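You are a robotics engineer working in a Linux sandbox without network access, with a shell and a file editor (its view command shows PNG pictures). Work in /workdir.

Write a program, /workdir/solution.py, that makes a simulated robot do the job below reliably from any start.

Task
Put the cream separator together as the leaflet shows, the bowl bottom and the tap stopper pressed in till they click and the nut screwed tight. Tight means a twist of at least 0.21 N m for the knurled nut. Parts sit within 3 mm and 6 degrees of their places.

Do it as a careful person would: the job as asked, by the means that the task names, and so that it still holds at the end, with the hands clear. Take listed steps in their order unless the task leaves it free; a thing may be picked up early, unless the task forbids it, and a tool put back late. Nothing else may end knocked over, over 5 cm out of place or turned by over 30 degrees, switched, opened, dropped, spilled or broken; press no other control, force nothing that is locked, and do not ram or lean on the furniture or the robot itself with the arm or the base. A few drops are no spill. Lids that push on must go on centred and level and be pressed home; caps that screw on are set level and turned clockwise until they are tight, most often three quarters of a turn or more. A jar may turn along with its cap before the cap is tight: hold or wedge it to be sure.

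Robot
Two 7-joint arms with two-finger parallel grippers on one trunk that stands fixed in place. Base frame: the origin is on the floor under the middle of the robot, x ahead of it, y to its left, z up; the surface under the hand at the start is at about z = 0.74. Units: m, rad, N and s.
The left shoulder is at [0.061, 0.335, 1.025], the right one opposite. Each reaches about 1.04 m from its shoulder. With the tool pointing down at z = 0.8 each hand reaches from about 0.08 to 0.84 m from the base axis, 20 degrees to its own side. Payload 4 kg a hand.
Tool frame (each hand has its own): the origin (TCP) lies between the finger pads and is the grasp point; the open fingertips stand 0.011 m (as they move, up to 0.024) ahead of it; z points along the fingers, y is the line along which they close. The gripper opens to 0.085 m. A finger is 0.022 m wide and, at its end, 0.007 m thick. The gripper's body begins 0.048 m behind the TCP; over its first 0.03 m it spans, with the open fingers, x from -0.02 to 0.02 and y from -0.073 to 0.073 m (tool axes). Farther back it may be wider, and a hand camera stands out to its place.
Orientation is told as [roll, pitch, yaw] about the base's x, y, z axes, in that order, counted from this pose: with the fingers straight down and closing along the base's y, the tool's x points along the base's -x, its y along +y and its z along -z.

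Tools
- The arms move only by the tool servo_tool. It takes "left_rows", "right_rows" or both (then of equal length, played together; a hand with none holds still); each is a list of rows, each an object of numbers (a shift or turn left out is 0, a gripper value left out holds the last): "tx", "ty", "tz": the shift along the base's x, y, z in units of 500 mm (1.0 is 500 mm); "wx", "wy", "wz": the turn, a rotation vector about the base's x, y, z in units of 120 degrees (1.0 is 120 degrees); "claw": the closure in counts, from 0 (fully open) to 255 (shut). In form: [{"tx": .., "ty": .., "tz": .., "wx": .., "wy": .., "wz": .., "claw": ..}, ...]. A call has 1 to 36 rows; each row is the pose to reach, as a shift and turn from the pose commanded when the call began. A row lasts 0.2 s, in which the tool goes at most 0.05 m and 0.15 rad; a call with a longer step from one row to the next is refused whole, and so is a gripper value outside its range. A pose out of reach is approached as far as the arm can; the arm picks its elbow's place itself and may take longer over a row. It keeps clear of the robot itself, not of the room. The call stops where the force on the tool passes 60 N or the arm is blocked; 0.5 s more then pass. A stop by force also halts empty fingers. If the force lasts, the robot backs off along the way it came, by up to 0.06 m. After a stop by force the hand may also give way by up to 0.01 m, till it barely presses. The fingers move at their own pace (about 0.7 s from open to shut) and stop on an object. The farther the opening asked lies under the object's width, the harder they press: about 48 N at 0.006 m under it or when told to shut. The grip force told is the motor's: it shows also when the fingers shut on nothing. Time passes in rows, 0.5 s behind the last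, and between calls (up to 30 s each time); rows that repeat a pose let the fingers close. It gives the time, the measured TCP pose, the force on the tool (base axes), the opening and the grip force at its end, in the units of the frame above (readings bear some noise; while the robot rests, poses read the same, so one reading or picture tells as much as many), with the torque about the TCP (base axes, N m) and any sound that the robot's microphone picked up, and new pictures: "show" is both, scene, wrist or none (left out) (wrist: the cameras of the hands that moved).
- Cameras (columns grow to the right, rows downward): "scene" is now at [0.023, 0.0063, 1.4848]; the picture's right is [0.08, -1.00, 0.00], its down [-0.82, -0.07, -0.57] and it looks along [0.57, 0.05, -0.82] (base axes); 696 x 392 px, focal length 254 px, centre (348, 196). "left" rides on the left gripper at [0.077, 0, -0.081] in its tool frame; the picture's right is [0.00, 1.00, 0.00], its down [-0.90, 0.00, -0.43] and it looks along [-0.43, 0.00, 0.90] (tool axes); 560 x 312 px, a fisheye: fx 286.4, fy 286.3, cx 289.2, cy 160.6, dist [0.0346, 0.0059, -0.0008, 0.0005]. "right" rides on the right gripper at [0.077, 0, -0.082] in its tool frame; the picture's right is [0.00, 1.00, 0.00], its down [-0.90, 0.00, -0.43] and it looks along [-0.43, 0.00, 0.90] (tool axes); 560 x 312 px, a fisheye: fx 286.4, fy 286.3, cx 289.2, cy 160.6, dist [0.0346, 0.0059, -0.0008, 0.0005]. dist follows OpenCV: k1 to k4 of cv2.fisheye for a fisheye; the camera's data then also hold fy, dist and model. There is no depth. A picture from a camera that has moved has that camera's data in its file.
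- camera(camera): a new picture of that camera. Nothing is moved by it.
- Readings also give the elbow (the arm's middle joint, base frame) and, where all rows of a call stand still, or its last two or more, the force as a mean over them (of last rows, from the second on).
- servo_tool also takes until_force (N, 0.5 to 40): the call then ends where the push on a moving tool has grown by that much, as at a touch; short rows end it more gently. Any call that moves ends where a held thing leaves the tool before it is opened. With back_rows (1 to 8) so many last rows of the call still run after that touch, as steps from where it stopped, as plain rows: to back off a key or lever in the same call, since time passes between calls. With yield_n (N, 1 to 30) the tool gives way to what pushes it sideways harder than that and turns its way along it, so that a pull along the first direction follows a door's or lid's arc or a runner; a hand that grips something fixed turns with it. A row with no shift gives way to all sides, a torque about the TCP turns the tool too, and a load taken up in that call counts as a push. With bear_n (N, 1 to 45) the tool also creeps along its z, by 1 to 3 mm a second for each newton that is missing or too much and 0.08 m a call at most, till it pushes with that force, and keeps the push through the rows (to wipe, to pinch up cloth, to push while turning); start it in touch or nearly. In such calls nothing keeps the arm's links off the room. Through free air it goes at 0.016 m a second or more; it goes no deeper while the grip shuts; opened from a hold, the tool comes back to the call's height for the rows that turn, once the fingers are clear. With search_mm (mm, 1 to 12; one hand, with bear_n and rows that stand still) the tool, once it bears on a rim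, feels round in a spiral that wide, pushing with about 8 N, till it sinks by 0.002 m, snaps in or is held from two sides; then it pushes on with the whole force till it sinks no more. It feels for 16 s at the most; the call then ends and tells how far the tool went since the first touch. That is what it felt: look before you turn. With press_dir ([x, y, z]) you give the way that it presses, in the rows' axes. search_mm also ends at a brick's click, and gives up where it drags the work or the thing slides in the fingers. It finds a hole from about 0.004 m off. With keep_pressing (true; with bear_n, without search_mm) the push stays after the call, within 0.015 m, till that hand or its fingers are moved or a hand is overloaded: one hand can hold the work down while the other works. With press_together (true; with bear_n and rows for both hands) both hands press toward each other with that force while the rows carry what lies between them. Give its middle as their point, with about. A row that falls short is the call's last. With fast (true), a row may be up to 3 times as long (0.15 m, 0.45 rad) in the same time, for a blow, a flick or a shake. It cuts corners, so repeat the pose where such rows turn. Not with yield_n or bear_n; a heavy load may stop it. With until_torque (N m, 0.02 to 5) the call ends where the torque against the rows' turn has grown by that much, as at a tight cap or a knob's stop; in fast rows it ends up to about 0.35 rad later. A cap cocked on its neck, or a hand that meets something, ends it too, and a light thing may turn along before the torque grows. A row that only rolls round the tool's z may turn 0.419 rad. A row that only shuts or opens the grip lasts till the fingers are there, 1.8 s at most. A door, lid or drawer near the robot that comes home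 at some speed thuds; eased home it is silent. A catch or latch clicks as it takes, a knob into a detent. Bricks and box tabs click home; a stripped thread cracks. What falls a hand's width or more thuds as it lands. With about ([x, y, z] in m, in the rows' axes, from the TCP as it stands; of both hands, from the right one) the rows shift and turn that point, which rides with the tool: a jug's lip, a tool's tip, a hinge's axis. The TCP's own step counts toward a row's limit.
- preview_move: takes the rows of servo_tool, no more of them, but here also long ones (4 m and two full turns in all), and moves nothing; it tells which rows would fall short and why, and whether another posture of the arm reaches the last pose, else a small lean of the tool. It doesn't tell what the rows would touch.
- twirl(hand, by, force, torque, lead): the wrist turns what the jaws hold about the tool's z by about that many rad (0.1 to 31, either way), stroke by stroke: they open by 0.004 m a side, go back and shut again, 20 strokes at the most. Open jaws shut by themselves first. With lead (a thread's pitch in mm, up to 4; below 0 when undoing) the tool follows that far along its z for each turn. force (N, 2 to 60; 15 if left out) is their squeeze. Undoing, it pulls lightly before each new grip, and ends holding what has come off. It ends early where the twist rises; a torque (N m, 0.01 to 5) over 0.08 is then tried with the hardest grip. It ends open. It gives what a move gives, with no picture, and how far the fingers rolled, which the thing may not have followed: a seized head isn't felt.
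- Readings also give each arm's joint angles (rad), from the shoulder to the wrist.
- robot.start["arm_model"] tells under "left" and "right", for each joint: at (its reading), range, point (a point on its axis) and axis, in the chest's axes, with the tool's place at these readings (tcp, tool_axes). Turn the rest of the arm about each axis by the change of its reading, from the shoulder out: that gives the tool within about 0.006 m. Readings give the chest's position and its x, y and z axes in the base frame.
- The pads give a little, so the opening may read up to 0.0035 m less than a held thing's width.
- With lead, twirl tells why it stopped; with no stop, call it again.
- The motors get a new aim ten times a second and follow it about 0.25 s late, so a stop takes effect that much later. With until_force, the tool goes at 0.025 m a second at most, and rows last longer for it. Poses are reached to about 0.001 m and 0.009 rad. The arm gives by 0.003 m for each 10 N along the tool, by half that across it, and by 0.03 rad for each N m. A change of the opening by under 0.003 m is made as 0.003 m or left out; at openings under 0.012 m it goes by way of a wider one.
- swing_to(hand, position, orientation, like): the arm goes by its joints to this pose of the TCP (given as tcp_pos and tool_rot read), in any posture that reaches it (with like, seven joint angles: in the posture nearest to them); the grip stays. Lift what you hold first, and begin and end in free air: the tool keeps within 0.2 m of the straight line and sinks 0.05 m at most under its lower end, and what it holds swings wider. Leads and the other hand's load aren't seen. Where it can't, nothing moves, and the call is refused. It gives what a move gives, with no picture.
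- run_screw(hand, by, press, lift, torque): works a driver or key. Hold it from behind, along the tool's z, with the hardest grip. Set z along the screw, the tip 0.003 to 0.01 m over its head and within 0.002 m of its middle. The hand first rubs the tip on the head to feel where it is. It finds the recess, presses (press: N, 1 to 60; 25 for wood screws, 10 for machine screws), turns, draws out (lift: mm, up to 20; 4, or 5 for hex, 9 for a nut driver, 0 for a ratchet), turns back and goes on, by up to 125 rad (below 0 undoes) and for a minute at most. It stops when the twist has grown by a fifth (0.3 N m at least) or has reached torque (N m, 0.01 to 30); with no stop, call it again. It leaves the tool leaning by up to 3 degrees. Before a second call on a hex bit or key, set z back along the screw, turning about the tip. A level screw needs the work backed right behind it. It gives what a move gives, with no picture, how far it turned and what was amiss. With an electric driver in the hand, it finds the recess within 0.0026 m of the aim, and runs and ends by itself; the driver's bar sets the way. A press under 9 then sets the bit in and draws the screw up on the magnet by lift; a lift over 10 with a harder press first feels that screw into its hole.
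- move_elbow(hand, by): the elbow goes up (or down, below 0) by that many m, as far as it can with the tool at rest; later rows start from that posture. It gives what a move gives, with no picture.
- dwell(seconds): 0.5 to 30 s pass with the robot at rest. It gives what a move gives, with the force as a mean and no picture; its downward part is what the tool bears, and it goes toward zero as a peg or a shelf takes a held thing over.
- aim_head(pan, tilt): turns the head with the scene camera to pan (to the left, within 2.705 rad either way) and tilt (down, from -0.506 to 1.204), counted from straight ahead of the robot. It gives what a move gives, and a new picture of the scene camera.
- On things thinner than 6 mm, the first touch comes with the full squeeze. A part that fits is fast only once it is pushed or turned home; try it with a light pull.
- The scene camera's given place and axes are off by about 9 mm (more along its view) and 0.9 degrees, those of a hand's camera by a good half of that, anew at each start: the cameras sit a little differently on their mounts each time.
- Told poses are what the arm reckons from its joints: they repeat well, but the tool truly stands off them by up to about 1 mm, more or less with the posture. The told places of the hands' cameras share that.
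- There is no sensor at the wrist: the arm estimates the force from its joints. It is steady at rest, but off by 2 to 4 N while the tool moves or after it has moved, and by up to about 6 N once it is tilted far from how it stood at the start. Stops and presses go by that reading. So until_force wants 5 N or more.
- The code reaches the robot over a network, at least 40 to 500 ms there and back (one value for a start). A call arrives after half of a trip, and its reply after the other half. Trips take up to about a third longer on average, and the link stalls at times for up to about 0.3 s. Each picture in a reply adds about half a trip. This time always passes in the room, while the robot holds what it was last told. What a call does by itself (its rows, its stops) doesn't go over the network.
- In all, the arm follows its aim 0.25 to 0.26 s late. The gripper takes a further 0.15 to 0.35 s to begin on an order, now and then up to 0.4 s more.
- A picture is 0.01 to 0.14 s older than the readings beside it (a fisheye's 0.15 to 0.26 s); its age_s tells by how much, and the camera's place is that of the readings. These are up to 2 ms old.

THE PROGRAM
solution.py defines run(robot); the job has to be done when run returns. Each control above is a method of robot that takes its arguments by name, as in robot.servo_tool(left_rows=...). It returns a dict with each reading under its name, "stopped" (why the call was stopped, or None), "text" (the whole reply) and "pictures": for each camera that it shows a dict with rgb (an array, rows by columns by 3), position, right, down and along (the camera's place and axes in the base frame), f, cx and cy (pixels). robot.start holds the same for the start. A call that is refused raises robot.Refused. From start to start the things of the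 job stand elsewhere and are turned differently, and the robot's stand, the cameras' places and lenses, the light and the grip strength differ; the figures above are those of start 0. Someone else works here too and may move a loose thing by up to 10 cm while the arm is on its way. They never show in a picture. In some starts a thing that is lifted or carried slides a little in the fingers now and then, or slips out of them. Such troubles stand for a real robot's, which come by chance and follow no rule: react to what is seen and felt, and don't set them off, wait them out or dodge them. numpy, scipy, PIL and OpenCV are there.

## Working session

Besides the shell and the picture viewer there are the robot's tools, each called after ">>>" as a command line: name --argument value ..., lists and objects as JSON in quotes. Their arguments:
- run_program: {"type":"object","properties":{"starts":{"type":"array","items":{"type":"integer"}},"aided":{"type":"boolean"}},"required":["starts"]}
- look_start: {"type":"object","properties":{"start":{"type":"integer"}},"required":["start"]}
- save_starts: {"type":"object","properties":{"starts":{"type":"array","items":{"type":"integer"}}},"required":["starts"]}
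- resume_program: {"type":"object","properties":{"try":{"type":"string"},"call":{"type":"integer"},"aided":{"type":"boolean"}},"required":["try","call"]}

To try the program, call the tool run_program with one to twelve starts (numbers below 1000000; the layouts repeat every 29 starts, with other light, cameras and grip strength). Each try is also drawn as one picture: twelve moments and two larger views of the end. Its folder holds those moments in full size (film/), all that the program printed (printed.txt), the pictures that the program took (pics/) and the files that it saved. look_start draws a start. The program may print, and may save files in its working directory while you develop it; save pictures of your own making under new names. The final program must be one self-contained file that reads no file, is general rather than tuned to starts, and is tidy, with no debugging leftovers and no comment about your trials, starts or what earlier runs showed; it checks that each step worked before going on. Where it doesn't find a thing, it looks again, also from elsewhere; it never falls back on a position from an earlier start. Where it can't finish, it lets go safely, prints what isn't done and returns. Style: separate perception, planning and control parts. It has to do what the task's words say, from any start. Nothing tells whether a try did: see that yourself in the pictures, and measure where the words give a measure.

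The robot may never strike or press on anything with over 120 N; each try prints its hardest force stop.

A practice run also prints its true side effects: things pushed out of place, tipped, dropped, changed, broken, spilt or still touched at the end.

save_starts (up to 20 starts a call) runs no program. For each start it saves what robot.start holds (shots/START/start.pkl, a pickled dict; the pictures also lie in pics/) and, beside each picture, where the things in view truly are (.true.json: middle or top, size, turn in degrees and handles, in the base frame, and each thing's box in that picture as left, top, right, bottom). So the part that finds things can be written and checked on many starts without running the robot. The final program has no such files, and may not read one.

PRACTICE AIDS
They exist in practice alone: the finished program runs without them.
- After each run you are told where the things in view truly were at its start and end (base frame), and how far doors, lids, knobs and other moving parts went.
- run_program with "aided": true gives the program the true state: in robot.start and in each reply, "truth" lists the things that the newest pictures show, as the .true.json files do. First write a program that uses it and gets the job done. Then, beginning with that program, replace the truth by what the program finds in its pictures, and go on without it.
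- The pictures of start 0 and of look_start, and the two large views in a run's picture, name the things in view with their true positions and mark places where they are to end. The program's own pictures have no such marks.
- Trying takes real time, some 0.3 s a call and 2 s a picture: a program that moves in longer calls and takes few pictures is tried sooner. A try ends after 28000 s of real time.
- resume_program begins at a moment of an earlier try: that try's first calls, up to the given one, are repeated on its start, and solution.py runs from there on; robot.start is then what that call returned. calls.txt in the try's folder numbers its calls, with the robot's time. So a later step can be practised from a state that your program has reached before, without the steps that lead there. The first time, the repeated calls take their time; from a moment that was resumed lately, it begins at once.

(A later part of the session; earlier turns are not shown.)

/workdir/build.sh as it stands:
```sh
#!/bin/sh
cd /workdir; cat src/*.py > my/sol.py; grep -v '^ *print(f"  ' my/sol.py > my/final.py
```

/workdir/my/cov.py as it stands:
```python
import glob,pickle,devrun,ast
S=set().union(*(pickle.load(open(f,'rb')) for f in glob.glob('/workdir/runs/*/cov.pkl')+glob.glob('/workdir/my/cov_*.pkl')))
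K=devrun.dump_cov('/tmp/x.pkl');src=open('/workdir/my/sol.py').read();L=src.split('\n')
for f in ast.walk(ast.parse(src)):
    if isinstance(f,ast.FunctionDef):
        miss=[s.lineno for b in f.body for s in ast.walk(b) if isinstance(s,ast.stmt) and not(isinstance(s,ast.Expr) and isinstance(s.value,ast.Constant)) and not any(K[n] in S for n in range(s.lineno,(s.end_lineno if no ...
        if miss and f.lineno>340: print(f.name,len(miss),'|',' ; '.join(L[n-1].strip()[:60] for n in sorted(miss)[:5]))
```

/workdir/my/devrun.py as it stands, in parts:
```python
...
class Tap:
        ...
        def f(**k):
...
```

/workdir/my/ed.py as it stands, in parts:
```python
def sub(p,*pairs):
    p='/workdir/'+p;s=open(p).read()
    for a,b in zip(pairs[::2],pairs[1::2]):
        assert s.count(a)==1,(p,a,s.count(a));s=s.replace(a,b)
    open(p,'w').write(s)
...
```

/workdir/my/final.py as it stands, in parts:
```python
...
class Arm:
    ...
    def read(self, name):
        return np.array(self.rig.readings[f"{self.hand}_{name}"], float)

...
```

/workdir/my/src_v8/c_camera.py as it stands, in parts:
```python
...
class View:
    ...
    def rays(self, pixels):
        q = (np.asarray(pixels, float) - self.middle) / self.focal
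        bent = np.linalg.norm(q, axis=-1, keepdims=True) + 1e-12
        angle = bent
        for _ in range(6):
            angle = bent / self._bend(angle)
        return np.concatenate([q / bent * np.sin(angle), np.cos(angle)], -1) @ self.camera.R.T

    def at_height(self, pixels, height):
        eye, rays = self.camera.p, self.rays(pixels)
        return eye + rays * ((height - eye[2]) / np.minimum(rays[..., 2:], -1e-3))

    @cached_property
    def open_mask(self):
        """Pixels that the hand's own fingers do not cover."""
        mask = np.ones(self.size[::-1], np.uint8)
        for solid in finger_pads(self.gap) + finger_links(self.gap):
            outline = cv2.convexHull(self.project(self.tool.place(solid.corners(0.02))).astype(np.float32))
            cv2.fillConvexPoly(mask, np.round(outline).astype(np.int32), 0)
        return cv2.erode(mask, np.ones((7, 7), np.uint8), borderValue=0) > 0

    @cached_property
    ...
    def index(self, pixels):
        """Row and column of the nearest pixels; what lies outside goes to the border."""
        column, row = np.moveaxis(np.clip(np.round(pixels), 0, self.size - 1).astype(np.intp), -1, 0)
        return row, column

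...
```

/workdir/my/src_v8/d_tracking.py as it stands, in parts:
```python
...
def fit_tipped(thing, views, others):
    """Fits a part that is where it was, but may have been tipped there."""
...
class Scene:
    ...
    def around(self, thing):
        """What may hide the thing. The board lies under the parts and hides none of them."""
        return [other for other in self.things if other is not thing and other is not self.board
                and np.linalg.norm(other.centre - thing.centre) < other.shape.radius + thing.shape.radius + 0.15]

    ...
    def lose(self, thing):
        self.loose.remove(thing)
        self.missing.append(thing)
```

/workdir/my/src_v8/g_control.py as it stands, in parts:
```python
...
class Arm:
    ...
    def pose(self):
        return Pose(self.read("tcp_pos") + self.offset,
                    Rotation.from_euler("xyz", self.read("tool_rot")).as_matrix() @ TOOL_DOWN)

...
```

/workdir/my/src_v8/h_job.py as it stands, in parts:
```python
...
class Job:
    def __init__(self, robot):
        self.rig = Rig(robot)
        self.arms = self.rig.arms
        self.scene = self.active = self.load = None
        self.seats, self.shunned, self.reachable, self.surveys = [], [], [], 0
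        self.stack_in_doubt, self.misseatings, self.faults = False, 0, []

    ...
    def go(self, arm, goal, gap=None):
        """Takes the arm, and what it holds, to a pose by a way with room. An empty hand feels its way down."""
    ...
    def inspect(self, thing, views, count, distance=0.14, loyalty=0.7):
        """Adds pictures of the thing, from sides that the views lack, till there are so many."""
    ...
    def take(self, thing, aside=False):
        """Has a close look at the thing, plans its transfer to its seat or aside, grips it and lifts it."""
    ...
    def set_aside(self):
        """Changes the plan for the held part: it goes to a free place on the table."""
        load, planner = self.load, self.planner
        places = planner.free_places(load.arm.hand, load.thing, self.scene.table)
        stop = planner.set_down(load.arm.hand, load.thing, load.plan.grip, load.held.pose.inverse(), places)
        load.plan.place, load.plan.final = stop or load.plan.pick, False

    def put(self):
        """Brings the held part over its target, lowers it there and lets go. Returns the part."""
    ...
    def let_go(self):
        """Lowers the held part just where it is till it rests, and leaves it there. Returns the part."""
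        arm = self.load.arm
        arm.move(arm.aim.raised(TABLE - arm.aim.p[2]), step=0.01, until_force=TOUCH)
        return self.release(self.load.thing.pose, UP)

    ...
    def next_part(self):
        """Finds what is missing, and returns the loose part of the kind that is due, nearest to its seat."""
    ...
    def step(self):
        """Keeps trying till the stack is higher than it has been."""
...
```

```bash
cd /workdir; sed -n 351,680p src/h_job.py; cat my/devrun.py; cat my/wrapper.py
```

```text
        stop = planner.set_down(load.arm.hand, load.thing, load.plan.grip, load.held.pose.inverse(), places)
        load.plan.place, load.plan.final = stop or load.plan.pick, False

    def put(self):
        """Brings the held part over its target, lowers it there and lets go. Returns the part."""
        load = self.load
        arm, plan = load.arm, load.plan
        target = self.seat.pose if plan.final else plan.place.part
        tool = self.tool_for(target, plan.place.tool)
        hover = max(self.planner.hover(arm.hand, load.held, target, tool), plan.place.drop + 0.012)
        self.go(arm, tool.raised(hover))
        self.check_load()
        tool = self.tool_for(target, plan.place.tool)
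        arm.move(tool.raised(hover), step=0.01)
        self.lower(tool, target, hover)
        if plan.final and load.held.name == NUT:
            self.rig.fastened = self.screw_tight()
        return self.release(target, plan.place.way)

    def let_go(self):
        """Lowers the held part just where it is till it rests, and leaves it there. Returns the part."""
        arm = self.load.arm
        arm.move(arm.aim.raised(TABLE - arm.aim.p[2]), step=0.01, until_force=TOUCH)
        return self.release(self.load.thing.pose, UP)

    def release(self, pose, way):
        """Eases off, opens the fingers and draws back from the part, taken to be at the pose. Returns the part."""
        load, self.load = self.load, None
        load.arm.move(load.arm.aim.raised(max(load.arm.pose.p[2] - load.arm.aim.p[2], 0)))
        load.arm.grip(load.plan.grip.opening * MM)
        self.scene.loose.append(thing := load.held.at(pose))
        load.arm.move(load.arm.aim.shifted(STANDOFF * way), step=0.015)
        return thing

    def lower(self, tool, target, hover):
        """Lowers the held part till it rests.

        If it catches on the way to its seat, it feels for the way in, unless that would drag loose parts along.
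        """
        load = self.load
        arm, drop = load.arm, load.plan.place.drop
        enough = max(drop, PARTS[load.held.name].proud * MM) + 2 * MM
        for feel in (False,) if load.held.name in ON_LOOSE_PARTS else (True, False):
            arm.move(arm.aim.raised(tool.p[2] + (drop or -4 * MM) - arm.aim.p[2]), step=0.006, until_force=TOUCH)
            if not load.plan.grip.holds(arm.gap):
                self.check_grip()
            print(f"  {load.held.name}: rests {(load.thing.pose.p[2] - target.p[2]) / MM:.1f} mm over its place")
            if load.thing.pose.p[2] - target.p[2] < enough or not load.plan.final:
                return
            self.stack_in_doubt = True
            if feel:
                arm.bear(TOUCH, search_mm=4)
        arm.move(arm.aim.raised(tool.p[2] + hover - arm.aim.p[2]), step=0.01, until_force=PULL)
        raise self.setback(f"the {load.held.name} caught on its way down", arm, tool)

    # ---------------------------------------------------------------- making fast

    def screw_tight(self):
        """Starts the nut on its thread under a light push, and turns it down. Tells whether it got tight."""
        arm = self.load.arm
        arm.bear(TOUCH)
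        for _ in range(6):
            stop = arm.twirl(25, NUT_TORQUE, NUT_LEAD)
            print(f"  twirled: {(self.load.thing.pose.p[2] - self.seat.pose.p[2]) / MM:.1f} {stop[:20]}")
            if stop:
                break
        return "twist" in stop

    def press_home(self, thing):
        """Presses on top of the part with shut fingers, harder and harder, till it clicks."""
        hand, way = self.planner.press(thing.pose.place(thing.shape.high[2] * UP))
        if not hand:
            raise Setback(f"the top of the {thing.name} is out of reach")
        arm, (over, near) = self.arms[hand], way
        self.go(arm, over)
        arm.grip(0.0)
        arm.move(near.raised(-2 * PRESS_REACH), step=0.005, until_force=TOUCH)
        for force in (20, 32, 45):
            if not self.rig.fastened:
                arm.bear(force, rows=8)
                print(f"  pressed {force}: {(arm.pose.p[2] - near.p[2] + PRESS_REACH) / MM:.1f} {self.rig.fastened}")
        if not self.rig.fastened:
            arm.move(arm.aim.raised(-0.018), step=0.002)
        arm.move(over, step=0.015)

    def turn_spout(self, spout, angle):
        """Turns a mounted spout by pushing the end of its pipe round."""
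        hand, way = self.planner.turn_by_pipe(spout, angle)
        if not hand:
            raise Setback(f"the pipe of the {spout.name} is out of reach")
        arm, (over, first, *arc, away) = self.arms[hand], way
        self.go(arm, over, FORK.opening * MM)
        self.stack_in_doubt = True
        if not (arm.move(first, step=0.01, until_force=TOUCH + 2) and arm.follow(arc, until_force=TOUCH + 2)):
            arm.move(arm.aim.shifted(over.p - first.p), step=0.015)
            raise self.setback(f"the fingers met something at the {spout.name}", arm, first)
        arm.move(away, step=0.015)

    def shift_tank(self, stopper, shift):
        """Shifts the tank, and the loose parts under it as far as they follow, by the knob of its stopper."""
        hand, way = self.planner.shift_by_knob(stopper, shift)
        if not hand:
            raise Setback(f"the knob of the {stopper.name} is out of reach")
        arm, (over, first, last, away) = self.arms[hand], way
        self.go(arm, over, KNOB.opening * MM)
        if not arm.move(first, step=0.01, until_force=TOUCH + 2):
            arm.move(over, step=0.015)
            raise self.setback(f"the fingers met something at the {stopper.name}", arm, first)
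        arm.grip(KNOB.closed)
        arm.move(last, step=MM, until_force=PULL)
        arm.grip(KNOB.opening * MM)
        arm.move(away, step=0.015)

    # ---------------------------------------------------------------- checking

    def check_seat(self, thing, seat, views, proud=0.0):
        """Looks whether the part sits on the seat, if need be from more sides, and notes its pose."""
        others = self.scene.around(thing)
        for count in (2, 4):
            found = fit_seated(seat, self.inspect(thing, views, count, 0.1), others)
            print(f"  {thing.name}: seen at {(found.pose.p - seat.pose.p) / MM} tilt {found.pose.tilt / DEG:.1f} yaw {wrap(found.pose.yaw - seat.pose.yaw) / DEG * (not thing.shape.symmetric):.1f} score {found.score:.2f}")
            if found.score > SURE and shows_on_seat(found) and sits(found, seat, proud):
                break
        thing.pose = found.pose
        return shows_on_seat(found) and sits(found, seat, proud)

    def check_top(self):
        """Makes sure that the topmost part, unless it is fast, still sits. If not, it counts as missing again."""
        scene = self.scene
        if scene.mounted and not PARTS[scene.mounted[-1].name].proud:
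            if not self.check_seat(top := scene.mounted[-1], self.seats[len(scene.mounted) - 1], []):
                scene.missing.append(scene.mounted.pop())
                raise Setback(f"the {top.name} has been shifted")
        self.stack_in_doubt = False

    def mend_spouts(self):
        """Turns back the lowest mounted spout whose pipe points the wrong way. Tells whether there was one."""
        views = []
        for spout, seat in zip(self.scene.mounted, self.seats):
            if spout.shape.symmetric:
                continue
            pipe, others = Thing(spout.name, spout.shape.pipe, spout.pose), self.scene.around(spout)
            for count in (1, len(views) + 2, len(views) + 3):
                found = fit_pipe(seat, self.inspect(pipe, views, count), others)
                needed = wrap(seat.pose.yaw - found.pose.yaw)
                print(f"  {spout.name}: seen at yaw {-needed / DEG:.1f} score {found.score:.2f}")
                if found.score > SURE and abs(needed) < SPOUT_PLAY:
                    break
            if found.score > SURE:
                spout.pose = Pose(seat.pose.p, turn_z(found.pose.yaw))
                if abs(needed) >= SPOUT_PLAY:
                    self.turn_spout(spout, np.clip(needed, -30 * DEG, 30 * DEG))
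                    return True
        return False

    def mend_tank(self):
        """Once the stopper is in, brings the tank back onto the axis if it is off. Tells whether it was."""
        if len(self.scene.mounted) < len(STEPS):
            return False
        stopper, seat = self.scene.mounted[-1], self.seats[-1]
        found = fit_upright(seat, self.inspect(stopper, [], 2, 0.1), self.scene.around(stopper))
        shift = (seat.pose.p - found.pose.p) * (1, 1, 0)
        print(f"  tank: seen at {-shift / MM} score {found.score:.2f}")
        if found.score < SURE or np.linalg.norm(shift) < TANK_PLAY:
            return False
        stopper.pose = seat.pose.shifted(-shift)
        self.shift_tank(stopper, shift)
        return True

    def true_up(self):
        """Mends what has turned or shifted while parts were put on it. Tells whether all stands true in the end."""
        for _ in range(6):
            amiss = False
            for mend in (self.mend_tank, self.mend_spouts):
                try:
                    amiss |= mend()
                except (Setback, self.rig.robot.Refused) as setback:
                    print(f"Truing the stack: {setback}.")
                    amiss = True
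            if not amiss:
                return True
        return False

    # ---------------------------------------------------------------- the steps

    def next_part(self):
        """Finds what is missing, and returns the loose part of the kind that is due, nearest to its seat."""
        scene, name = self.scene, self.seat.name
        while scene.missing:
            thing = scene.missing[-1]
            found = self.look_again(thing)
            scene.missing.remove(thing)
            if found:
                scene.loose.append(found)
        if not any(thing.name == name for thing in scene.loose):
            self.weed_out()
            scene.loose.append(self.look_for(name))
        return min((thing for thing in scene.loose if thing.name == name),
                   key=lambda thing: np.linalg.norm(thing.centre - self.seat.centre))

    def gets_shut_in(self, thing):
        """Whether the stack, grown till it is the thing's turn, would leave the hand no room to take the thing."""
        if self.off_axis(thing.centre) > 0.3 or any(alike(thing, seen, 5 * MM, 10 * DEG) for seen in self.reachable):
            return False
        planner, turn_number = self.planner, STEPS.index(thing.name)
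        margin = 0.012 * level(heading(thing.centre - self.scene.base.pose.p))
        planner.things = ([other for other in planner.things if other.name not in STEPS[:turn_number + 1]]
                          + [seat.at(seat.pose.shifted(margin)) for seat in self.seats[:turn_number]])
        if planner.can_take(thing):
            self.reachable.append(thing.at(thing.pose))
            return False
        return True

    def in_the_way(self, thing):
        """A part to be put aside before the thing is mounted: one on the stack, hemming it in, or soon shut in."""
        planner, others = self.planner, [other for other in self.scene.loose if other is not thing]
        if stacked := [other for other in others if self.off_axis(other.pose.p) < 0.05]:
            return max(stacked, key=lambda other: other.pose.p[2])
        hemmed_in = not planner.can_take(thing, bound=12)
        for other in sorted(others, key=lambda other: np.linalg.norm(other.centre - thing.centre)):
            hems = (hemmed_in and np.linalg.norm(other.centre - thing.centre) < 0.25
                    and planner.can_take(thing, other, bound=12))
            if (hems or other.name != thing.name and self.gets_shut_in(other)) and planner.can_take(other, bound=12):
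                return other
        return None

    def deliver(self):
        """Puts the held part on its seat and returns it; or aside, if that is the plan or it keeps going wrong."""
        load = self.load
        if load.setbacks >= 4:
            return self.scene.lose(self.let_go())
        if load.setbacks >= 2:
            self.set_aside()
        thing = self.put()
        if load.plan.final:
            return thing
        if load.plan.grip is not DISC_HOLE or load.setbacks:
            self.shunned.append((load.arm.hand, load.plan.pick.tool))
            self.scene.lose(thing)
        return None

    def attempt(self):
        """One try at the step that is due, from wherever the last one left off."""
        seat, views = self.seat, []
        name, proud = seat.name, PARTS[seat.name].proud
        if not self.load:
            thing = self.next_part()
            if self.stack_in_doubt and self.off_axis(thing.centre) > 0.07:
                self.check_top()
            jammed = self.misseatings > 1 and self.off_axis(thing.centre) < 0.07
            if name == NUT and not self.rig.fastened or not sits(thing, seat, proud) or jammed:
                other = self.in_the_way(thing)
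                self.take(other or thing, aside=bool(other) or jammed)
        if self.load:
            if not (thing := self.deliver()):
                return
            views.append(self.active.look())
        if name in CLICKING and not self.rig.fastened and self.check_seat(thing, seat, views, proud):
            self.press_home(thing)
            views = []
            if not self.rig.fastened:
                self.take(thing)
        if proud and not self.rig.fastened:
            if not self.load:
                self.scene.lose(thing)
            raise Setback(f"the {name} is not fast")
        if not (seated := self.check_seat(thing, seat, views)) and not proud:
            self.scene.lose(thing)
            self.misseatings += 1
            raise Setback(f"the {name} does not sit right")
        self.scene.loose.remove(thing)
        self.count_as_mounted(seat, seated)

    def count_as_mounted(self, seat, seated):
        """Adds the part to the stack and trues the stack up. Notes what is amiss and cannot be mended."""
        self.scene.mounted.append(top := seat.at(seat.pose))
        self.rig.fastened, self.stack_in_doubt, self.misseatings = False, False, 0
        if not self.true_up() and seat is self.seats[-1]:
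            self.faults.append("The spouts and the tank could not be seen to stand true.")
        if not seated and not self.check_seat(top, seat, []):
            self.faults.append(f"The {top.name} is fast, but could not be seen to sit right.")

    def step(self):
        """Keeps trying till the stack is higher than it has been."""
        goal = len(self.scene.mounted) + 1
        for _ in range(ATTEMPTS):
            try:
                self.attempt()
            except (Setback, self.rig.robot.Refused) as setback:
                print(f"Step {len(self.scene.mounted) + 1}: {setback}.")
                if self.load:
                    self.load.setbacks += 1
            if len(self.scene.mounted) == goal:
                return
        raise Impasse(f"the {self.seat.name} will not go into its place")

    def finish(self):
        """Leaves what is still held, takes the hands clear, and tells what is not done."""
        if self.load:
            with suppress(Setback):
                self.set_aside()
                self.put()
        if self.load:
            self.let_go()
        if arm := self.active:
            try:
                self.go(arm, arm.parking)
            except Setback:
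                arm.move(arm.kinematics.eased(arm.aim, arm.parking.p[2]), until_force=2 * TOUCH)
        if undone := STEPS[len(self.scene.mounted) if self.scene else 0:]:
            self.faults.append(f"Not mounted: {', '.join(undone)}.")
        print("\n".join(self.faults) or "The separator is assembled.")


def run(robot):
    job = Job(robot)
    try:
        job.take_stock()
        while len(job.scene.mounted) < len(STEPS):
            job.step()
    except (Impasse, robot.Refused) as reason:
        print(f"Cannot go on: {reason}.")
    job.finish()
import sys,pickle,time,glob,os,traceback,re;sys.path.insert(0,'/workdir/my')
import sol;from sol import *
if __name__!="devrun" or "dv" not in sys.modules: np.set_printoptions(precision=1,suppress=True,linewidth=170)
class Tap:
    def __init__(s,robot,start,n0=0):
        s.robot=robot;s.start=start;s.Refused=robot.Refused;s.n=n0;s.log=open('log.txt','w',buffering=1);s.t0=time.time();s.last=start
    def __getattr__(s,tool):
        def f(**k):
            s.n+=1
            try: r=getattr(s.robot,tool)(**k)
            except s.robot.Refused as e:
                s.log.write(f'{s.n} {tool} REFUSED {e}\n');raise
            s.last={**s.last,**r}
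            h=k.get('hand') or k.get('camera') or ('left' if 'left_rows' in k else 'right')
            o={a:(len(b) if a.endswith('rows') else b) for a,b in k.items() if a not in('hand','camera','position','orientation','like')}
            extra=[l for l in r["text"].split("\n") if l and not re.match(r"(time|left_|right_|chest|head pan|\w+ joints allow|stopped in)",l)]
            if h in HANDS and tool!='camera': s.log.write(f"{s.n} t{r['time']:.0f} w{time.time()-s.t0:.0f} {tool} {h} {o} p{np.array(r[h+'_tcp_pos'])*1000} F{np.array(r[h+'_force'])} g{r[h+'_finger_gap']*1000:.1f} {'STOP '+str(r["stopped"])[:90] if r['stopped'] else ''} {' '.join(extra)[:500] if tool!='camera' else ''}\n")
            return r
        return f
FITS=[]
def pk(t): return (t.name,t.pose.p,t.pose.R,t.score)
def unpk(d): return Thing(d[0],SHAPES[d[0]],Pose(d[1],d[2]),d[3])
def install(tap):
    look=Arm.look
    def look2(a):
        v=look(a);p=tap.last['pictures'][a.hand]
        v.info=dict(n=tap.n,hand=a.hand,pic={k:p[k] for k in p if k!='rgb'},tool=(v.tool.p,v.tool.R),gap=v.gap,truth=tap.last.get('truth'),q=a.read('joint angles'))
        FITS.append(('view',v.info));return v
    Arm.look=look2
    fh=sol.fit_held
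    def fh2(held,view,*a,**k):
        r,sl=fh(held,view,*a,**k);FITS.append(('held',[view.info['n']],pk(Thing(r.name,r.shape,view.tool@r.pose,r.score)),pk(held),[pk(t) for t in a[0]]))
        d=offset_of(r.pose,held.pose,held.pose.local(np.zeros(3)));tap.log.write(f'   held {r.name} s{r.score:.2f} d{d[:3]*1000} r{d[3:]/DEG} {"SLID" if sl else ""}\n');return r,sl
    fs=sol.fit_seated
    def fs2(thing,views,*a):
        r=fs(thing,views,*a);FITS.append(('seat',[v.info['n'] for v in views],pk(r),pk(thing),[pk(t) for t in a[0]]));return r
    sol.fit_seated=fs2
    sol.fit_held=fh2
    cf=Scene.confirm
    def cf2(s,thing,views,latest):
        b=thing.pose;cf(s,thing,views,latest);FITS.append(('rest',[v.info['n'] for v in views],pk(thing)))
        tap.log.write(f'   rest {thing.name} {thing in s.loose} s{thing.score:.2f} p{thing.pose.p*1000} d{(thing.pose.p-b.p)*1000} t{thing.pose.tilt/DEG:.1f}\n')
    Scene.confirm=cf2
    se=Scene.search
    def se2(s,name,views,ground,region,tilts):
        t0=time.process_time();rs=se(s,name,views,ground,region,tilts);r=rs[0] if rs else None
        FITS.append(('search',[v.info['n'] for v in views],pk(r) if r else None,[pk(t) for t in s.things],name,ground.__name__,np.packbits(region)))
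        tap.log.write(f'   search {name} {ground.__name__} {time.process_time()-t0:.0f}s '+(f's{r.score:.2f} c{r.centre*1000} t{r.pose.tilt/DEG:.0f}' if r else 'None')+' '+' '.join(f'{x.score:.2f}' for x in rs[1:])+'\n');return rs
    Scene.search=se2
    bo=Scene.weigh
    def bo2(s,thing,views):
        r=bo(s,thing,views);FITS.append(('found',[v.info['n'] for v in views],pk(thing),[pk(t) for t in s.things]))
        tap.log.write(f'   found {thing.name} {r.score>SURE} s{thing.score:.2f} c{thing.centre*1000} t{thing.pose.tilt/DEG:.0f}\n');return r
    Scene.weigh=bo2
    def nt2(s,thing,*a,nt=None,**k):
        t0=time.process_time();t=nt(s,thing,*a,**k);FITS.append(('plan',[tap.n],pk(thing),[pk(t) for t in s.things]))
        if not t: tap.log.write(f'   noplan {thing.name} {time.process_time()-t0:.0f}s\n')
        if t:
            l=(t.pick.part.inverse()@t.pick.tool);tap.log.write(f"   plan {thing.name} {t.hand} final{t.final} c{t.cost:.1f} lean{np.sign(l.R[2,0])*angle_between(-l.axis,UP)/DEG:.0f} tilt{angle_between(-t.pick.tool.axis,UP)/DEG:.0f}/{angle_between(-t.place.tool.axis,UP)/DEG:.0f} drop{t.place.drop*1000:.0f} h{t.grip.height} {time.process_time()-t0:.0f}s\n")
        return t
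    for nm in ('next_transfer','put_aside'): setattr(Planner,nm,(lambda f:lambda s,*a:nt2(s,*a,nt=f))(getattr(Planner,nm)))
    iw=Job.in_the_way
    def iw2(s,thing):
        t0=time.process_time();r=iw(s,thing)
        if r or time.process_time()-t0>5: tap.log.write(f'## ASIDE {r and r.name} {time.process_time()-t0:.0f}s\n')
        return r
    Job.in_the_way=iw2
    def pr(*a,**k):
        if not any(w in str(a[0]) for w in('rests','seen at','pressed','started','twirled','base s')): print(*a,**k)
        tap.log.write('## '+' '.join(map(str,a))+'\n')
    sol.print=pr
def save(job,tap,step):
    sc=job.scene
    st=dict(step=step,n=tap.n,time=tap.last['time'],readings={k:v for k,v in job.rig.readings.items()},mounts={h:(a.mount.p,a.mount.R) for h,a in job.arms.items()},aims={h:(a.aim.p,a.aim.R) for h,a in job.arms.items()},
      offsets={h:a.offset for h,a in job.arms.items()},gains={h:a.gains for h,a in job.arms.items()},table=sc.table,fix=[pk(t) for t in(sc.base,sc.board,sc.leaflet)],loose=[pk(t) for t in sc.loose],mounted=[pk(t) for t in sc.mounted],active=job.active and job.active.hand,surveys=job.surveys,shunned=[(h,p.p,p.R) for h,p in job.shunned],missing=[pk(t) for t in sc.missing])
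    st['readings']['pictures']={h:{k:v for k,v in p.items() if k!='rgb'} for h,p in tap.start['pictures'].items()}
    pickle.dump(st,open(f'state{step:02d}.pkl','wb'));tap.log.write(f'== step {step} after call {tap.n}\n')
    pickle.dump((FITS,st['mounts']),open('fits.pkl','wb'))
def load_scene(st):
    sc=Scene.__new__(Scene);sc.table=st['table'];sc.base,sc.board,sc.leaflet=map(unpk,st['fix']);sc.loose=list(map(unpk,st['loose']));sc.mounted=list(map(unpk,st['mounted']));sc.missing=list(map(unpk,st.get('missing',[])));sc.misses=[];return sc
def begin(robot):
    st=None
    if robot.start['time']>0:
        src=open('/workdir/my/resume.txt').read().split()[0]
        S=[pickle.load(open(f,'rb')) for f in sorted(glob.glob(f'/workdir/runs/{src}/state*.pkl'))]
        W=open('/workdir/my/resume.txt').read().split(None,2)
        if len(W)>1: S=[s for s in S if s['step']==int(W[1])]
        st=min(S,key=lambda s:np.abs(np.r_[s['readings']['left_tcp_pos'],s['readings']['right_tcp_pos']]-np.r_[robot.start['left_tcp_pos'],robot.start['right_tcp_pos']]).sum()+1e-5*abs(s['time']-robot.start['time']))
    tap=Tap(robot,st['readings'] if st else robot.start,st['n'] if st else 0);install(tap);job=Job(tap)
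    if st:
        for h,a in job.arms.items(): a.mount=Pose(*st['mounts'][h]);a.aim=Pose(*st['aims'][h])
        job.scene=load_scene(st);job.seats=seats_on(job.scene.base.pose)
        for h,a in job.arms.items():
            if 'gains' in st: a.gains[:]=st['gains'][h]
            if 'offsets' in st: a.offset=st['offsets'][h]
            else: a.offset=np.r_[job.scene.base.pose.p[:2]-st['spindle'][h],0];a.aim=a.aim.shifted(a.offset)
        job.active=job.arms.get(st['active']);job.surveys=st['surveys'];job.shunned=[(h,Pose(p,R)) for h,p,R in st['shunned']]
        if len(W)>1:
            job.rig.readings.update({k:v for k,v in robot.start.items() if k!='pictures'});tap.last={**tap.last,'time':robot.start['time']}
            for a in job.arms.values(): a.aim=a.pose
            job.active=max(job.arms.values(),key=lambda a:np.linalg.norm(a.pose.p-a.parking.p));exec(W[2])
    else: job.take_stock()
    return job,tap,st['step'] if st else 0
def run(robot,last=99):
    job,tap,k=begin(robot);last=getattr(job,'last',last)
    try:
        while (k:=len(job.scene.mounted))<min(last,len(STEPS)):
            save(job,tap,k)
            try: job.step()
            except Impasse as e: print('FAILED',STEPS[k],e);break
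        save(job,tap,k if k==min(last,len(STEPS)) else 99);job.finish();save(job,tap,k if k==min(last,len(STEPS)) else 99)
    except Exception: traceback.print_exc(file=sys.stdout,limit=-4);save(job,tap,99)
COV=set()
def cover():
    m=sys.monitoring;m.use_tool_id(4,'cov')
    def line(code,n):
        if code.co_filename.endswith('/sol.py'): COV.add(n)
        return m.DISABLE
    m.register_callback(4,m.events.LINE,line);m.set_events(4,m.events.LINE)
def dump_cov(path='cov.pkl'):
    L=open('/workdir/my/sol.py').read().split('\n');fn='';K={}
    for n,l in enumerate(L,1):
        if re.match(r'\s{0,4}def ',l): fn=l.split('(')[0].split()[-1]
        K[n]=(fn,l.strip(),L[n-2].strip())
    pickle.dump({K[n] for n in COV},open(path,'wb'));return K
_run=run
def run(robot,last=99):
    cover()
    try: _run(robot,last)
    finally: dump_cov()
import sys;sys.path.insert(0,'/workdir/my')
import devrun
def run(robot): devrun.run(robot)
```

```bash
cd /workdir; grep -n "rays\|at_height" src/*.py; ls runs | tail -15; for r in 046_start3037 046_start3044 046_start3041; do echo "=== $r"; cat runs/$r/printed.txt | head -30; done
```

```text
src/a_geometry.py:345:        to_centre, rays = self.centre - eye, unit(points - eye)
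src/a_geometry.py:346:        near = np.linalg.norm(np.cross(rays, to_centre), axis=1) < self.shape.radius
src/c_camera.py:53:    def rays(self, pixels):
src/c_camera.py:61:    def at_height(self, pixels, height):
src/c_camera.py:62:        eye, rays = self.camera.p, self.rays(pixels)
src/c_camera.py:63:        return eye + rays * ((height - eye[2]) / np.minimum(rays[..., 2:], -1e-3))
044_start3035
044_start3036
045_start3029
046_start3037
046_start3038
046_start3039
046_start3040
046_start3041
046_start3042
046_start3043
046_start3044
046_start3045
046_start3046
046_start3047
046_start3048
=== 046_start3037
Step 13: the skim milk spout does not sit right.
The separator is assembled.
=== 046_start3044
Step 13: the skim milk spout slipped out of the fingers.
Step 13: the skim milk spout slipped out of the fingers.
Step 13: the skim milk spout caught on its way down.
Step 13: the skim milk spout caught on its way down.
Step 15: the float chamber slipped out of the fingers.
The separator is assembled.
=== 046_start3041
Step 1: the bowl bottom slipped out of the fingers.
Step 3: the milk distributor slipped out of the fingers.
Step 13: the fingers did not close on the skim milk spout.
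Step 14: the cream spout slipped out of the fingers.
The separator is assembled.
```

```bash
cd /workdir; export OMP_NUM_THREADS=1 OPENBLAS_NUM_THREADS=1; cat my/lg.py; cat my/ver.py; python my/cov.py 2>&1 | head -120
```

```text
import sys,re
def short(l):
    l=re.sub(r"servo_tool (l|r)\w+ \{'\w+_rows': (\d+),? ?",r"\1\2 {",re.sub(r"stops so far: \d+, the hardest at \d+ N|, .press_dir.: \[.*?\]","",l)).replace('{}','').replace("'",'').replace('the force on the tool changed by as much as was asked; the','force').replace('  ',' ').replace('[ ','[')
    l=re.sub(r' w\d+','',l);l=re.sub(r'stopped in row (\d+) \(\w+ hand\):',r'r\1',l).replace('press_dir: [0, 0, -1]','')
    return l.rstrip()[:230]
if __name__=='__main__':
    L=open(f'/workdir/runs/{sys.argv[1]}/log.txt').read().split('\n');n=0
    if len(sys.argv)>2:
        for l in L:
            m=re.match(r'(\d+) ',l)
            if m:n=int(m[1])
            if int(sys.argv[2])<=n<=int(sys.argv[3]) and not re.search(r"_rows': 2\} .*g[\d.]+\s*$",l): print(short(l))
    else:
        out=''
        for l in L:
            m=re.match(r'(\d+) ',l)
            if m:n=int(m[1])
            if l.startswith('=='): print(out);out=f'{l.split()[2]}@{l.split()[-1]}'
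            elif l.startswith('   plan'): out+=' '+re.sub(r'.* (l|r)\w+ final(.)\w+ (c\S+) lean(\S+) tilt(\S+) drop(\S+) .*',r'P\1\2 \3 l\4',l)
            elif l.startswith('##'): out+=' |'+re.sub(r'^##\s+([a-z ]+: )?','',l).replace(' mm over its place','').replace('seen at ','').replace('score ','s').replace('tilt ','t').replace('  ',' ')[:60]+(f'@{n}' if not re.search(r'rests|seen at|^##\s+(pressed|started|twirled)',l) else '')
            elif l.startswith('   held'): out+=' h'+re.search(r's(-?[\d.]+) d',l)[1]+('SLID' if 'SLID' in l else '')
            elif 'left the tool' in l or 'out of reach' in l or 'REFUSED' in l or 'thud' in l: out+=f" <{n} {'left' if 'left the tool' in l else 'reach' if 'reach' in l else l[-30:]}>"
        print(out)
# last seen truth of every part against its seat (aided runs)
import sys,pickle,numpy as np
sys.path.insert(0,'/workdir/my')
for run in sys.argv[1:]:
    F,M=pickle.load(open(f'/workdir/runs/{run}/fits.pkl','rb'));st=pickle.load(open(f'/workdir/runs/{run}/state00.pkl','rb'))
    b=np.round(st['fix'][0][1][:2]/0.025)*0.025;last={};discs={}
    for f in F:
        if f[0]=='view':
            for x in f[1]['truth'] or []:
                c=np.array(x['centre']);v=np.r_[(c[:2]-b)*1000,(c[2]-.74)*1000,x.get('tilt') or 0,x.get('yaw') or 0]
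                if x['name']=='cone disc':
                    if np.hypot(*v[:2])<10 and v[2]<145: discs[round(v[2]/4-0.0)]=v
                else: last[x['name']]=v
    o=''
    for n,v in last.items():
        if n in('drying board',):continue
        o+=f" | {n.split()[-1][:4] if 'spout' not in n else n[:4]} {v[0]:.0f},{v[1]:.0f},{v[2]:.0f}"+(f' t{v[3]:.0f}' if v[3]>1.5 else '')+(f' y{v[4]:.0f}' if 'spout' in n else '')
    print(run,o,'| discs',[f'{v[2]:.0f}' for k,v in sorted(discs.items())])
rod 3 | start, end = np.array(start, float), np.array(end, float) ; length = np.linalg.norm(end - start) ; return Lathe(colour, [(0, 0), (radius, 0), (radius, length),
fit_tipped 5 | fits = [fit_resting(thing, views, others)] ; for tilt, side in itertools.product((15, 30), range(0, 360,  ; start = thing.at(thing.pose.turned(turn(level(side * DEG) *  ; fits.append(fit_resting(fit(start, views, stiffness(6 * MM,  ; return max(fits, key=lambda found: found.score + 0.1 * (foun
fit_seated 2 | turned = with_pipe(best, views, others) ; best = judge(turned, views, others) if pipe_score(turned, vi
wall_grips 2 | height = band[leans[0] > 90] ; return tuple(Grip(side * radius, height, 5, width, opening, 
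skirt_grips 1 | return wall_grips(52.3, 3.5, (0, depth), 14, UPENDED, cost=1
settled 1 | return thing
run 7 | job = Job(robot) ; try: ; job.take_stock() ; while len(job.scene.mounted) < len(STEPS): ; job.step()
rays 6 | q = (np.asarray(pixels, float) - self.middle) / self.focal ; bent = np.linalg.norm(q, axis=-1, keepdims=True) + 1e-12 ; angle = bent ; for _ in range(6): ; angle = bent / self._bend(angle)
at_height 2 | eye, rays = self.camera.p, self.rays(pixels) ; return eye + rays * ((height - eye[2]) / np.minimum(rays[...
eased 1 | return self.within_reach(lifted)
holds 1 | return True
to_peg 14 | board = next(other for other in self.things if other.name == ; start, obstacles, drop, choices = upright_frame(thing), self ; pegs = [Pose(board.pose.place(np.multiply(place, MM))) for p ; for peg in [peg for peg in pegs if obstacles.room(thing.shap ; for spin, lean in itertools.product(TURNS[::2], DISC_HOLE.le
handiest 1 | return None, None
slides 11 | obstacles = self.obstacles(thing) ; snug = min(obstacles.room(thing.shape, thing.pose.raised(2 * ; worth = np.maximum(*(self.spots(hand, thing, region)[1] for  ; for way in map(level, np.arange(0, 360, 30) * DEG): ; for distance in range(10, max(SHOVES) + 1, 10):
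shove 12 | points, pads, choices = thing.pose.place(thing.shape.hull),  ; heights = np.arange(points[:, 2].min() + 2.5 * MM, points[:, ; for way, distance, cost in self.slides(thing, region): ; behind = thing.centre + ((points - thing.centre) @ way).min( ; for side, lean, height in itertools.product(range(0, 360, 30
route 7 | for distance, angle in [(0, 0), *itertools.product((0.025, 0 ; aside = [end, *glide(end, end.shifted(distance * level(angle ; path = aside + glide(aside[-1], kinematics.eased(aside[-1],  ; if kinematics.can_follow(path) and is_clear(path): ; return aside
swing_to 1 | return False
go 4 | self.park(arm) ; raise self.setback("no way has enough room", arm, goal) ; arm.move(arm.kinematics.eased(arm.aim, arm.aim.p[2] + STANDO ; raise self.setback("the arm was stopped on its way", arm, go
take_stock 2 | continue ; raise Impasse("the base is nowhere to be seen")
inspect 1 | raise Setback(f"the {thing.name} is out of the cameras' reac
places_to_search 6 | yield views, Ledges, scene.everywhere ; for angle in np.arange(45, 360, 90) * DEG: ; foot = scene.base.pose.p + 0.07 * level(angle) ; if views := self.peek(Thing(name, shape, Pose(foot)), 2, 0.1 ; yield views, OpenGround, near_cells(foot, 0.08)
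look_for 10 | faint = [] ; for _ in range(SEARCHES): ; for found in self.candidates(name, None): ; if found.score > SURE: ; return found
weed_out 4 | for thing in [thing for thing in self.scene.loose if thing.s ; if fit_resting(thing, self.inspect(thing, [], 2), self.scene ; self.scene.lose(thing) ; raise Setback(f"what seemed to be the {thing.name} is someth
take 9 | thing.pose = fit_tipped(thing, self.inspect(thing, views, le ; self.shove(thing) ; raise self.setback(f"no grip on the {thing.name} had room",  ; raise Setback(f"the {thing.name} lies otherwise than planned ; arm.move(back)
shove 13 | low = thing.pose.place(thing.shape.hull)[:, 2].min() < TABLE ; hand, way = self.planner.shove(thing, self.scene.table) if l ; if not hand: ; return ; arm, (over, first, *along, _) = self.arms[hand], way
leave_stuck 5 | arm, way = self.load.arm, self.load.plan.pick.way ; if sits(thing, self.seat, PARTS[thing.name].proud): ; self.rig.fastened = thing.name in CLICKING or thing.name ==  ; self.release(self.load.thing.pose, way) ; raise self.setback(f"the {thing.name} does not come loose", 
check_load 1 | self.check_grip()
let_go 3 | arm = self.load.arm ; arm.move(arm.aim.raised(TABLE - arm.aim.p[2]), step=0.01, un ; return self.release(self.load.thing.pose, UP)
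lower 1 | self.check_grip()
press_home 2 | raise Setback(f"the top of the {thing.name} is out of reach" ; arm.move(arm.aim.raised(-0.018), step=0.002)
turn_spout 3 | raise Setback(f"the pipe of the {spout.name} is out of reach ; arm.move(arm.aim.shifted(over.p - first.p), step=0.015) ; raise self.setback(f"the fingers met something at the {spout
shift_tank 3 | raise Setback(f"the knob of the {stopper.name} is out of rea ; arm.move(over, step=0.015) ; raise self.setback(f"the fingers met something at the {stopp
check_top 2 | scene.missing.append(scene.mounted.pop()) ; raise Setback(f"the {top.name} has been shifted")
true_up 3 | print(f"Truing the stack: {setback}.") ; amiss = True ; return False
next_part 2 | self.weed_out() ; scene.loose.append(self.look_for(name))
in_the_way 1 | return max(stacked, key=lambda other: other.pose.p[2])
deliver 1 | return self.scene.lose(self.let_go())
attempt 4 | self.take(thing) ; if not self.load: ; self.scene.lose(thing) ; raise Setback(f"the {name} is not fast")
count_as_mounted 2 | self.faults.append("The spouts and the tank could not be see ; self.faults.append(f"The {top.name} is fast, but could not b
step 1 | raise Impasse(f"the {self.seat.name} will not go into its pl
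finish 5 | with suppress(Setback): ; self.set_aside() ; self.put() ; self.let_go() ; arm.move(arm.kinematics.eased(arm.aim, arm.parking.p[2]), un
way_out 6 | for distance, angle in [(0, 0), *itertools.product((0.025, 0 ; aside = [end, *glide(end, end.shifted(distance * level(angle ; path = aside + glide(aside[-1], kinematics.eased(aside[-1],  ; if kinematics.can_follow(path) and is_clear(path): ; return aside
```

```bash
cd /workdir; export OMP_NUM_THREADS=1 OPENBLAS_NUM_THREADS=1; python my/lg.py 046_start3044 | tail -8; echo; python my/lg.py 046_start3037 | tail -8
```

```text
12@409 PlT c1.0 l12 <418 left> |Step 13: the skim milk spout slipped out of the fingers.@419 PlT c1.0 l12 h0.66 <446 left> |Step 13: the skim milk spout slipped out of the fingers.@447 PlF c7.7 l120 h0.56 h0.48SLID |rests 3.2 PlT c2.6 l36 h0.48SLID h0.73 |rests 3.2 |rests 3.3 |Step 13: the skim milk spout caught on its way down.@523 h0.76 |rests 3.0 |rests 3.8 |Step 13: the skim milk spout caught on its way down.@531 h0.00 |rests 2.3 PlT c3.0 l-36 h0.63 h0.75 |rests 0.4 |[-0.6 -0.6 0.9] t0.5 yaw 1.8 s0.76 |yaw 2.5 s0.62 |yaw 2.2 s0.71
13@630 PlT c0.3 l0 h0.59 h0.57 |rests -0.7 |[ 0.6 -0.5 -0.4] t0.4 yaw -0.4 s0.77 |yaw 2.6 s0.64 |yaw 2.3 s0.72 |yaw -0.3 s0.82
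14@662 PlT c0.1 l0 h0.57 <675 left> |Step 15: the float chamber slipped out of the fingers.@676 |[ 0.2 -0.3 -0.2] t0.5 yaw -0.7 s0.82 PlT c0.1 l-0 h0.59 h0.59 |rests -0.5 |[ 1.6 -0.3 -0.4] t0.3 yaw 0.0 s0.72 |yaw 2.5 s0.68 |yaw -0.2 s0.72
15@726 PlT c0.5 l-10 h0.70 h0.66 |rests -2.0 |[-0.4 -0.1 -1.1] t1.3 yaw 0.0 s0.75 |yaw 2.4 s0.70 |yaw 1.7 s0.81
16@754 PlT c0.1 l0 h0.58SLID h0.56 |rests 0.3 |[ 0.1 -0.3 0.8] t0.3 yaw -0.0 s0.70 |yaw 2.0 s0.82 |yaw 1.7 s0.78
17@782 PrT c2.4 l58 h0.71 h0.65 |rests 2.2 |[-0.3 -0.2 0.6] t0.2 yaw 0.0 s0.80 |pressed 20: 2.0 False |pressed 32: 0.9 True |[-0.1 -0.1 -1. ] t0.1 yaw -0.0 s0.82 |[-0.1 0.1 -0. ] s0.76 |yaw 1.8 s0.83 |yaw 1.6 s0.78
18@835 |The separator is assembled.@836
18@836

12@464 PlT c1.1 l24 h0.57 h0.55 |rests 0.8 |[-3.1 -1.7 3.8] t3.8 yaw 0.3 s0.77 |[-3.3 -1.6 3.6] t3.8 yaw 0.1 s0.84 |Step 13: the skim milk spout does not sit right.@497 PlT c0.6 l12 h0.78 h0.80 |rests 0.5 |[-0.2 -0.6 0.7] t0.3 yaw -0.1 s0.83 |yaw 0.3 s0.66
13@534 PrT c0.4 l-12 h0.69 h0.73 |rests -0.5 |[-0.2 -0.3 -0.4] t0.3 yaw 0.0 s0.81 |yaw 0.4 s0.75 |yaw 0.3 s0.78
14@564 PlT c0.2 l-0 h0.58 h0.54 |rests -0.2 |[-0.3 0.9 0.3] t0.4 yaw 0.0 s0.72 |yaw 0.3 s0.63 |yaw 0.4 s0.75
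15@594 PrT c0.3 l-0 h0.71 h0.62 |rests -1.4 |[ 0.7 -0.2 -0.4] t2.4 yaw -0.0 s0.75 |yaw 0.5 s0.74 |yaw 0.4 s0.77
16@624 PlT c0.7 l12 h0.40 h0.35 |rests -0.0 |[-0. -0.3 -0.1] t0.8 yaw 0.0 s0.54 |yaw -0.1 s0.79 |yaw 0.5 s0.76
17@654 PrT c2.4 l66 h0.80 h0.69 |rests 1.9 |[-0.1 -0.  0.3] t0.4 yaw -0.0 s0.81 |pressed 20: 2.2 False |pressed 32: 1.2 True |[-0.3 -0.4 -0.7] t0.7 yaw 0.0 s0.84 |[-0.1 0.8 -0. ] s0.83 |yaw 0.0 s0.81 |yaw 0.4 s0.81
18@706 |The separator is assembled.@707
18@707
```

```bash
cd /workdir; cat my/ed.py; grep -ln "\.rays(\|at_height" my/*.py | tr '\n' ' '; python - <<'E'
import sys;sys.path.insert(0,'my')
from ed import *
s=open('src/c_camera.py').read()
a=s.index("    def rays(self, pixels):");b=s.index("    @cached_property\n    def open_mask")
open('src/c_camera.py','w').write(s[:a]+s[b:])
sub('src/h_job.py','''        if self.load:
            with suppress(Setback):
                self.set_aside()
                self.put()
''','''        if self.load:
            with suppress(*self.mishaps):
                self.set_aside()
                self.put()
''')
sub('src/h_job.py','''                self.go(arm, arm.parking)
            except Setback:
''','''                self.go(arm, arm.parking)
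            except self.mishaps:
''')
sub('src/h_job.py','''                except (Setback, self.rig.robot.Refused) as setback:
                    print(f"Truing''','''                except self.mishaps as setback:
                    print(f"Truing''')
sub('src/h_job.py','''            except (Setback, self.rig.robot.Refused) as setback:
                print(f"Step''','''            except self.mishaps as setback:
                print(f"Step''')
sub('src/h_job.py','''        self.arms = self.rig.arms
''','''        self.arms, self.mishaps = self.rig.arms, (Setback, robot.Refused)
''')
sub('src/h_job.py','''    except (Impasse, robot.Refused) as reason:
''','''    except Exception as reason:  # whatever ends the job, the hands have to let go and get clear
''')
E
./build.sh; python -m pyflakes my/final.py 2>&1 | head; grep -n "mishaps" src/*.py; cat runs/046_start3037/log.txt | grep "== step"
```

```text
def sub(p,*pairs):
    p='/workdir/'+p;s=open(p).read()
    for a,b in zip(pairs[::2],pairs[1::2]):
        assert s.count(a)==1,(p,a,s.count(a));s=s.replace(a,b)
    open(p,'w').write(s)
def between(p,a,b,new):
    p='/workdir/'+p;s=open(p).read();i=s.index(a);j=s.index(b,i) if b else len(s)
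    open(p,'w').write(s[:i]+new+s[j:])
my/fallback_028.py my/final.py my/sol.py 
python3.13: No module named pyflakes
src/h_job.py:55:        self.arms, self.mishaps = self.rig.arms, (Setback, robot.Refused)
src/h_job.py:527:                except self.mishaps as setback:
src/h_job.py:639:            except self.mishaps as setback:
src/h_job.py:650:            with suppress(*self.mishaps):
src/h_job.py:658:            except self.mishaps:
== step 0 after call 72
== step 1 after call 150
== step 2 after call 176
== step 3 after call 201
== step 4 after call 226
== step 5 after call 251
== step 6 after call 276
== step 7 after call 301
== step 8 after call 326
== step 9 after call 351
== step 10 after call 376
== step 11 after call 400
== step 12 after call 464
== step 13 after call 534
== step 14 after call 564
== step 15 after call 594
== step 16 after call 624
== step 17 after call 654
== step 18 after call 706
== step 18 after call 707
```

```bash
cd /workdir; cat > my/resume.txt <<'E'
046_start3037 1 sc=job.scene
sc.loose.append(sc.mounted.pop()); job.step(); print('A mounted',len(sc.mounted))
job.step()
sc.loose.remove(next(t for t in sc.loose if t.name=='milk distributor')); job.step(); print('B mounted',len(sc.mounted))
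t=next(t for t in sc.loose if t.name=='bowl hood'); v=job.inspect(t,[],2); f=fit_tipped(t,v,sc.around(t)); print('C',f.score,(f.pose.p-t.pose.p)*1000,f.pose.tilt)
job.take(t,aside=True); sc.lose(job.let_go()); print('D')
t=job.next_part(); print('E',t.name); t=next(t for t in sc.loose if t.name=='knurled nut'); job.take(t,aside=True); job.last=3
E
cat solution.py
```

```text
import sys;sys.path.insert(0,'/workdir/my')
import devrun
def run(robot): devrun.run(robot)
```

>>> resume_program --try "046_start3037" --call 150 --aided true

```text
start 3037: the program ran to its end; ended at 625 s after 182 calls; force stops 1, the hardest at 63 N; side effects: none; picture: runs/047_start3037/film.png
truly, at the start (base frame, m): rubber ring middle [0.621, -0.435, 0.762], turned -90.0 degrees; milk distributor middle [0.543, -0.571, 0.765], turned -140.0 degrees; cone disc middle [0.445, -0.255, 0.77], turned -90.0 degrees; cone disc middle [0.445, -0.345, 0.77], turned -90.0 degrees; cone disc middle [0.445, -0.435, 0.77], turned -90.0 degrees; cone disc middle [0.533, -0.255, 0.77], turned -90.0 degrees; cone disc middle [0.533, -0.345, 0.77], turned -90.0 degrees; cone disc middle [0.533, -0.435, 0.77], turned -90.0 degrees; necked disc middle [0.621, -0.345, 0.776], turned -90.0 degrees; bowl hood middle [0.627, -0.221, 0.781], turned 102.0 degrees; skim milk spout middle [0.791, 0.088, 0.774], turned -5.0 degrees; cream spout middle [0.495, -0.029, 0.758], turned 45.0 degrees; float chamber middle [0.504, 0.341, 0.76], turned 158.0 degrees; milk tank middle [0.827, 0.322, 0.786], turned 159.0 degrees; milk float middle [0.72, -0.07, 0.752], turned -24.0 degrees; bowl bottom middle [0.739, -0.241, 0.767], turned -172.0 degrees
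truly, at the end (base frame, m): rubber ring middle [0.625, -0.05, 0.845], turned -60.0 degrees; milk distributor middle [0.625, -0.05, 0.871], turned -137.0 degrees; cone disc middle [0.445, -0.255, 0.77], turned -90.0 degrees; cone disc middle [0.445, -0.345, 0.77], turned -90.0 degrees; cone disc middle [0.445, -0.435, 0.77], turned -90.0 degrees; cone disc middle [0.533, -0.255, 0.77], turned -90.0 degrees; cone disc middle [0.533, -0.345, 0.77], turned -90.0 degrees; cone disc middle [0.533, -0.435, 0.77], turned -90.0 degrees; necked disc middle [0.621, -0.345, 0.776], turned -90.0 degrees; bowl hood middle [0.627, -0.221, 0.781], turned 102.0 degrees; skim milk spout middle [0.791, 0.088, 0.774], turned -5.0 degrees; cream spout middle [0.495, -0.029, 0.758], turned 45.0 degrees; float chamber middle [0.504, 0.341, 0.76], turned 158.0 degrees; milk tank middle [0.827, 0.322, 0.786], turned 159.0 degrees; milk float middle [0.441, -0.153, 0.752], turned -5.0 degrees; bowl bottom middle [0.625, -0.05, 0.877], turned 150.0 degrees
Step 1: the bowl bottom does not come loose.
A mounted 1
B mounted 3
C 0.6849135280111435 [-0.1  0.2 -0. ] 3.9258679675783065e-05
D
E cone disc
Not mounted: cone disc, cone disc, cone disc, cone disc, cone disc, cone disc, necked disc, bowl hood, knurled nut, skim milk spout, cream spout, float chamber, milk float, milk tank, tap stopper.
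```

```bash
cd /workdir; : > my/resume.txt; rm -rf my/src_v9; cp -r src my/src_v9; ./build.sh; cp my/final.py solution.py; awk 'length>120' solution.py | wc -l; grep -n "print(" solution.py; grep -n "open(\|pickle\|truth" solution.py; python -c "import ast;ast.parse(open('solution.py').read())"; md5sum solution.py
```

```text
0
2622:                    print(f"Truing the stack: {setback}.")
2734:                print(f"Step {len(self.scene.mounted) + 1}: {setback}.")
2756:        print("\n".join(self.faults) or "The separator is assembled.")
2766:        print(f"Cannot go on: {reason}.")
bc6f2fc33385ded9dd3486a6e80d2c44  solution.py
```

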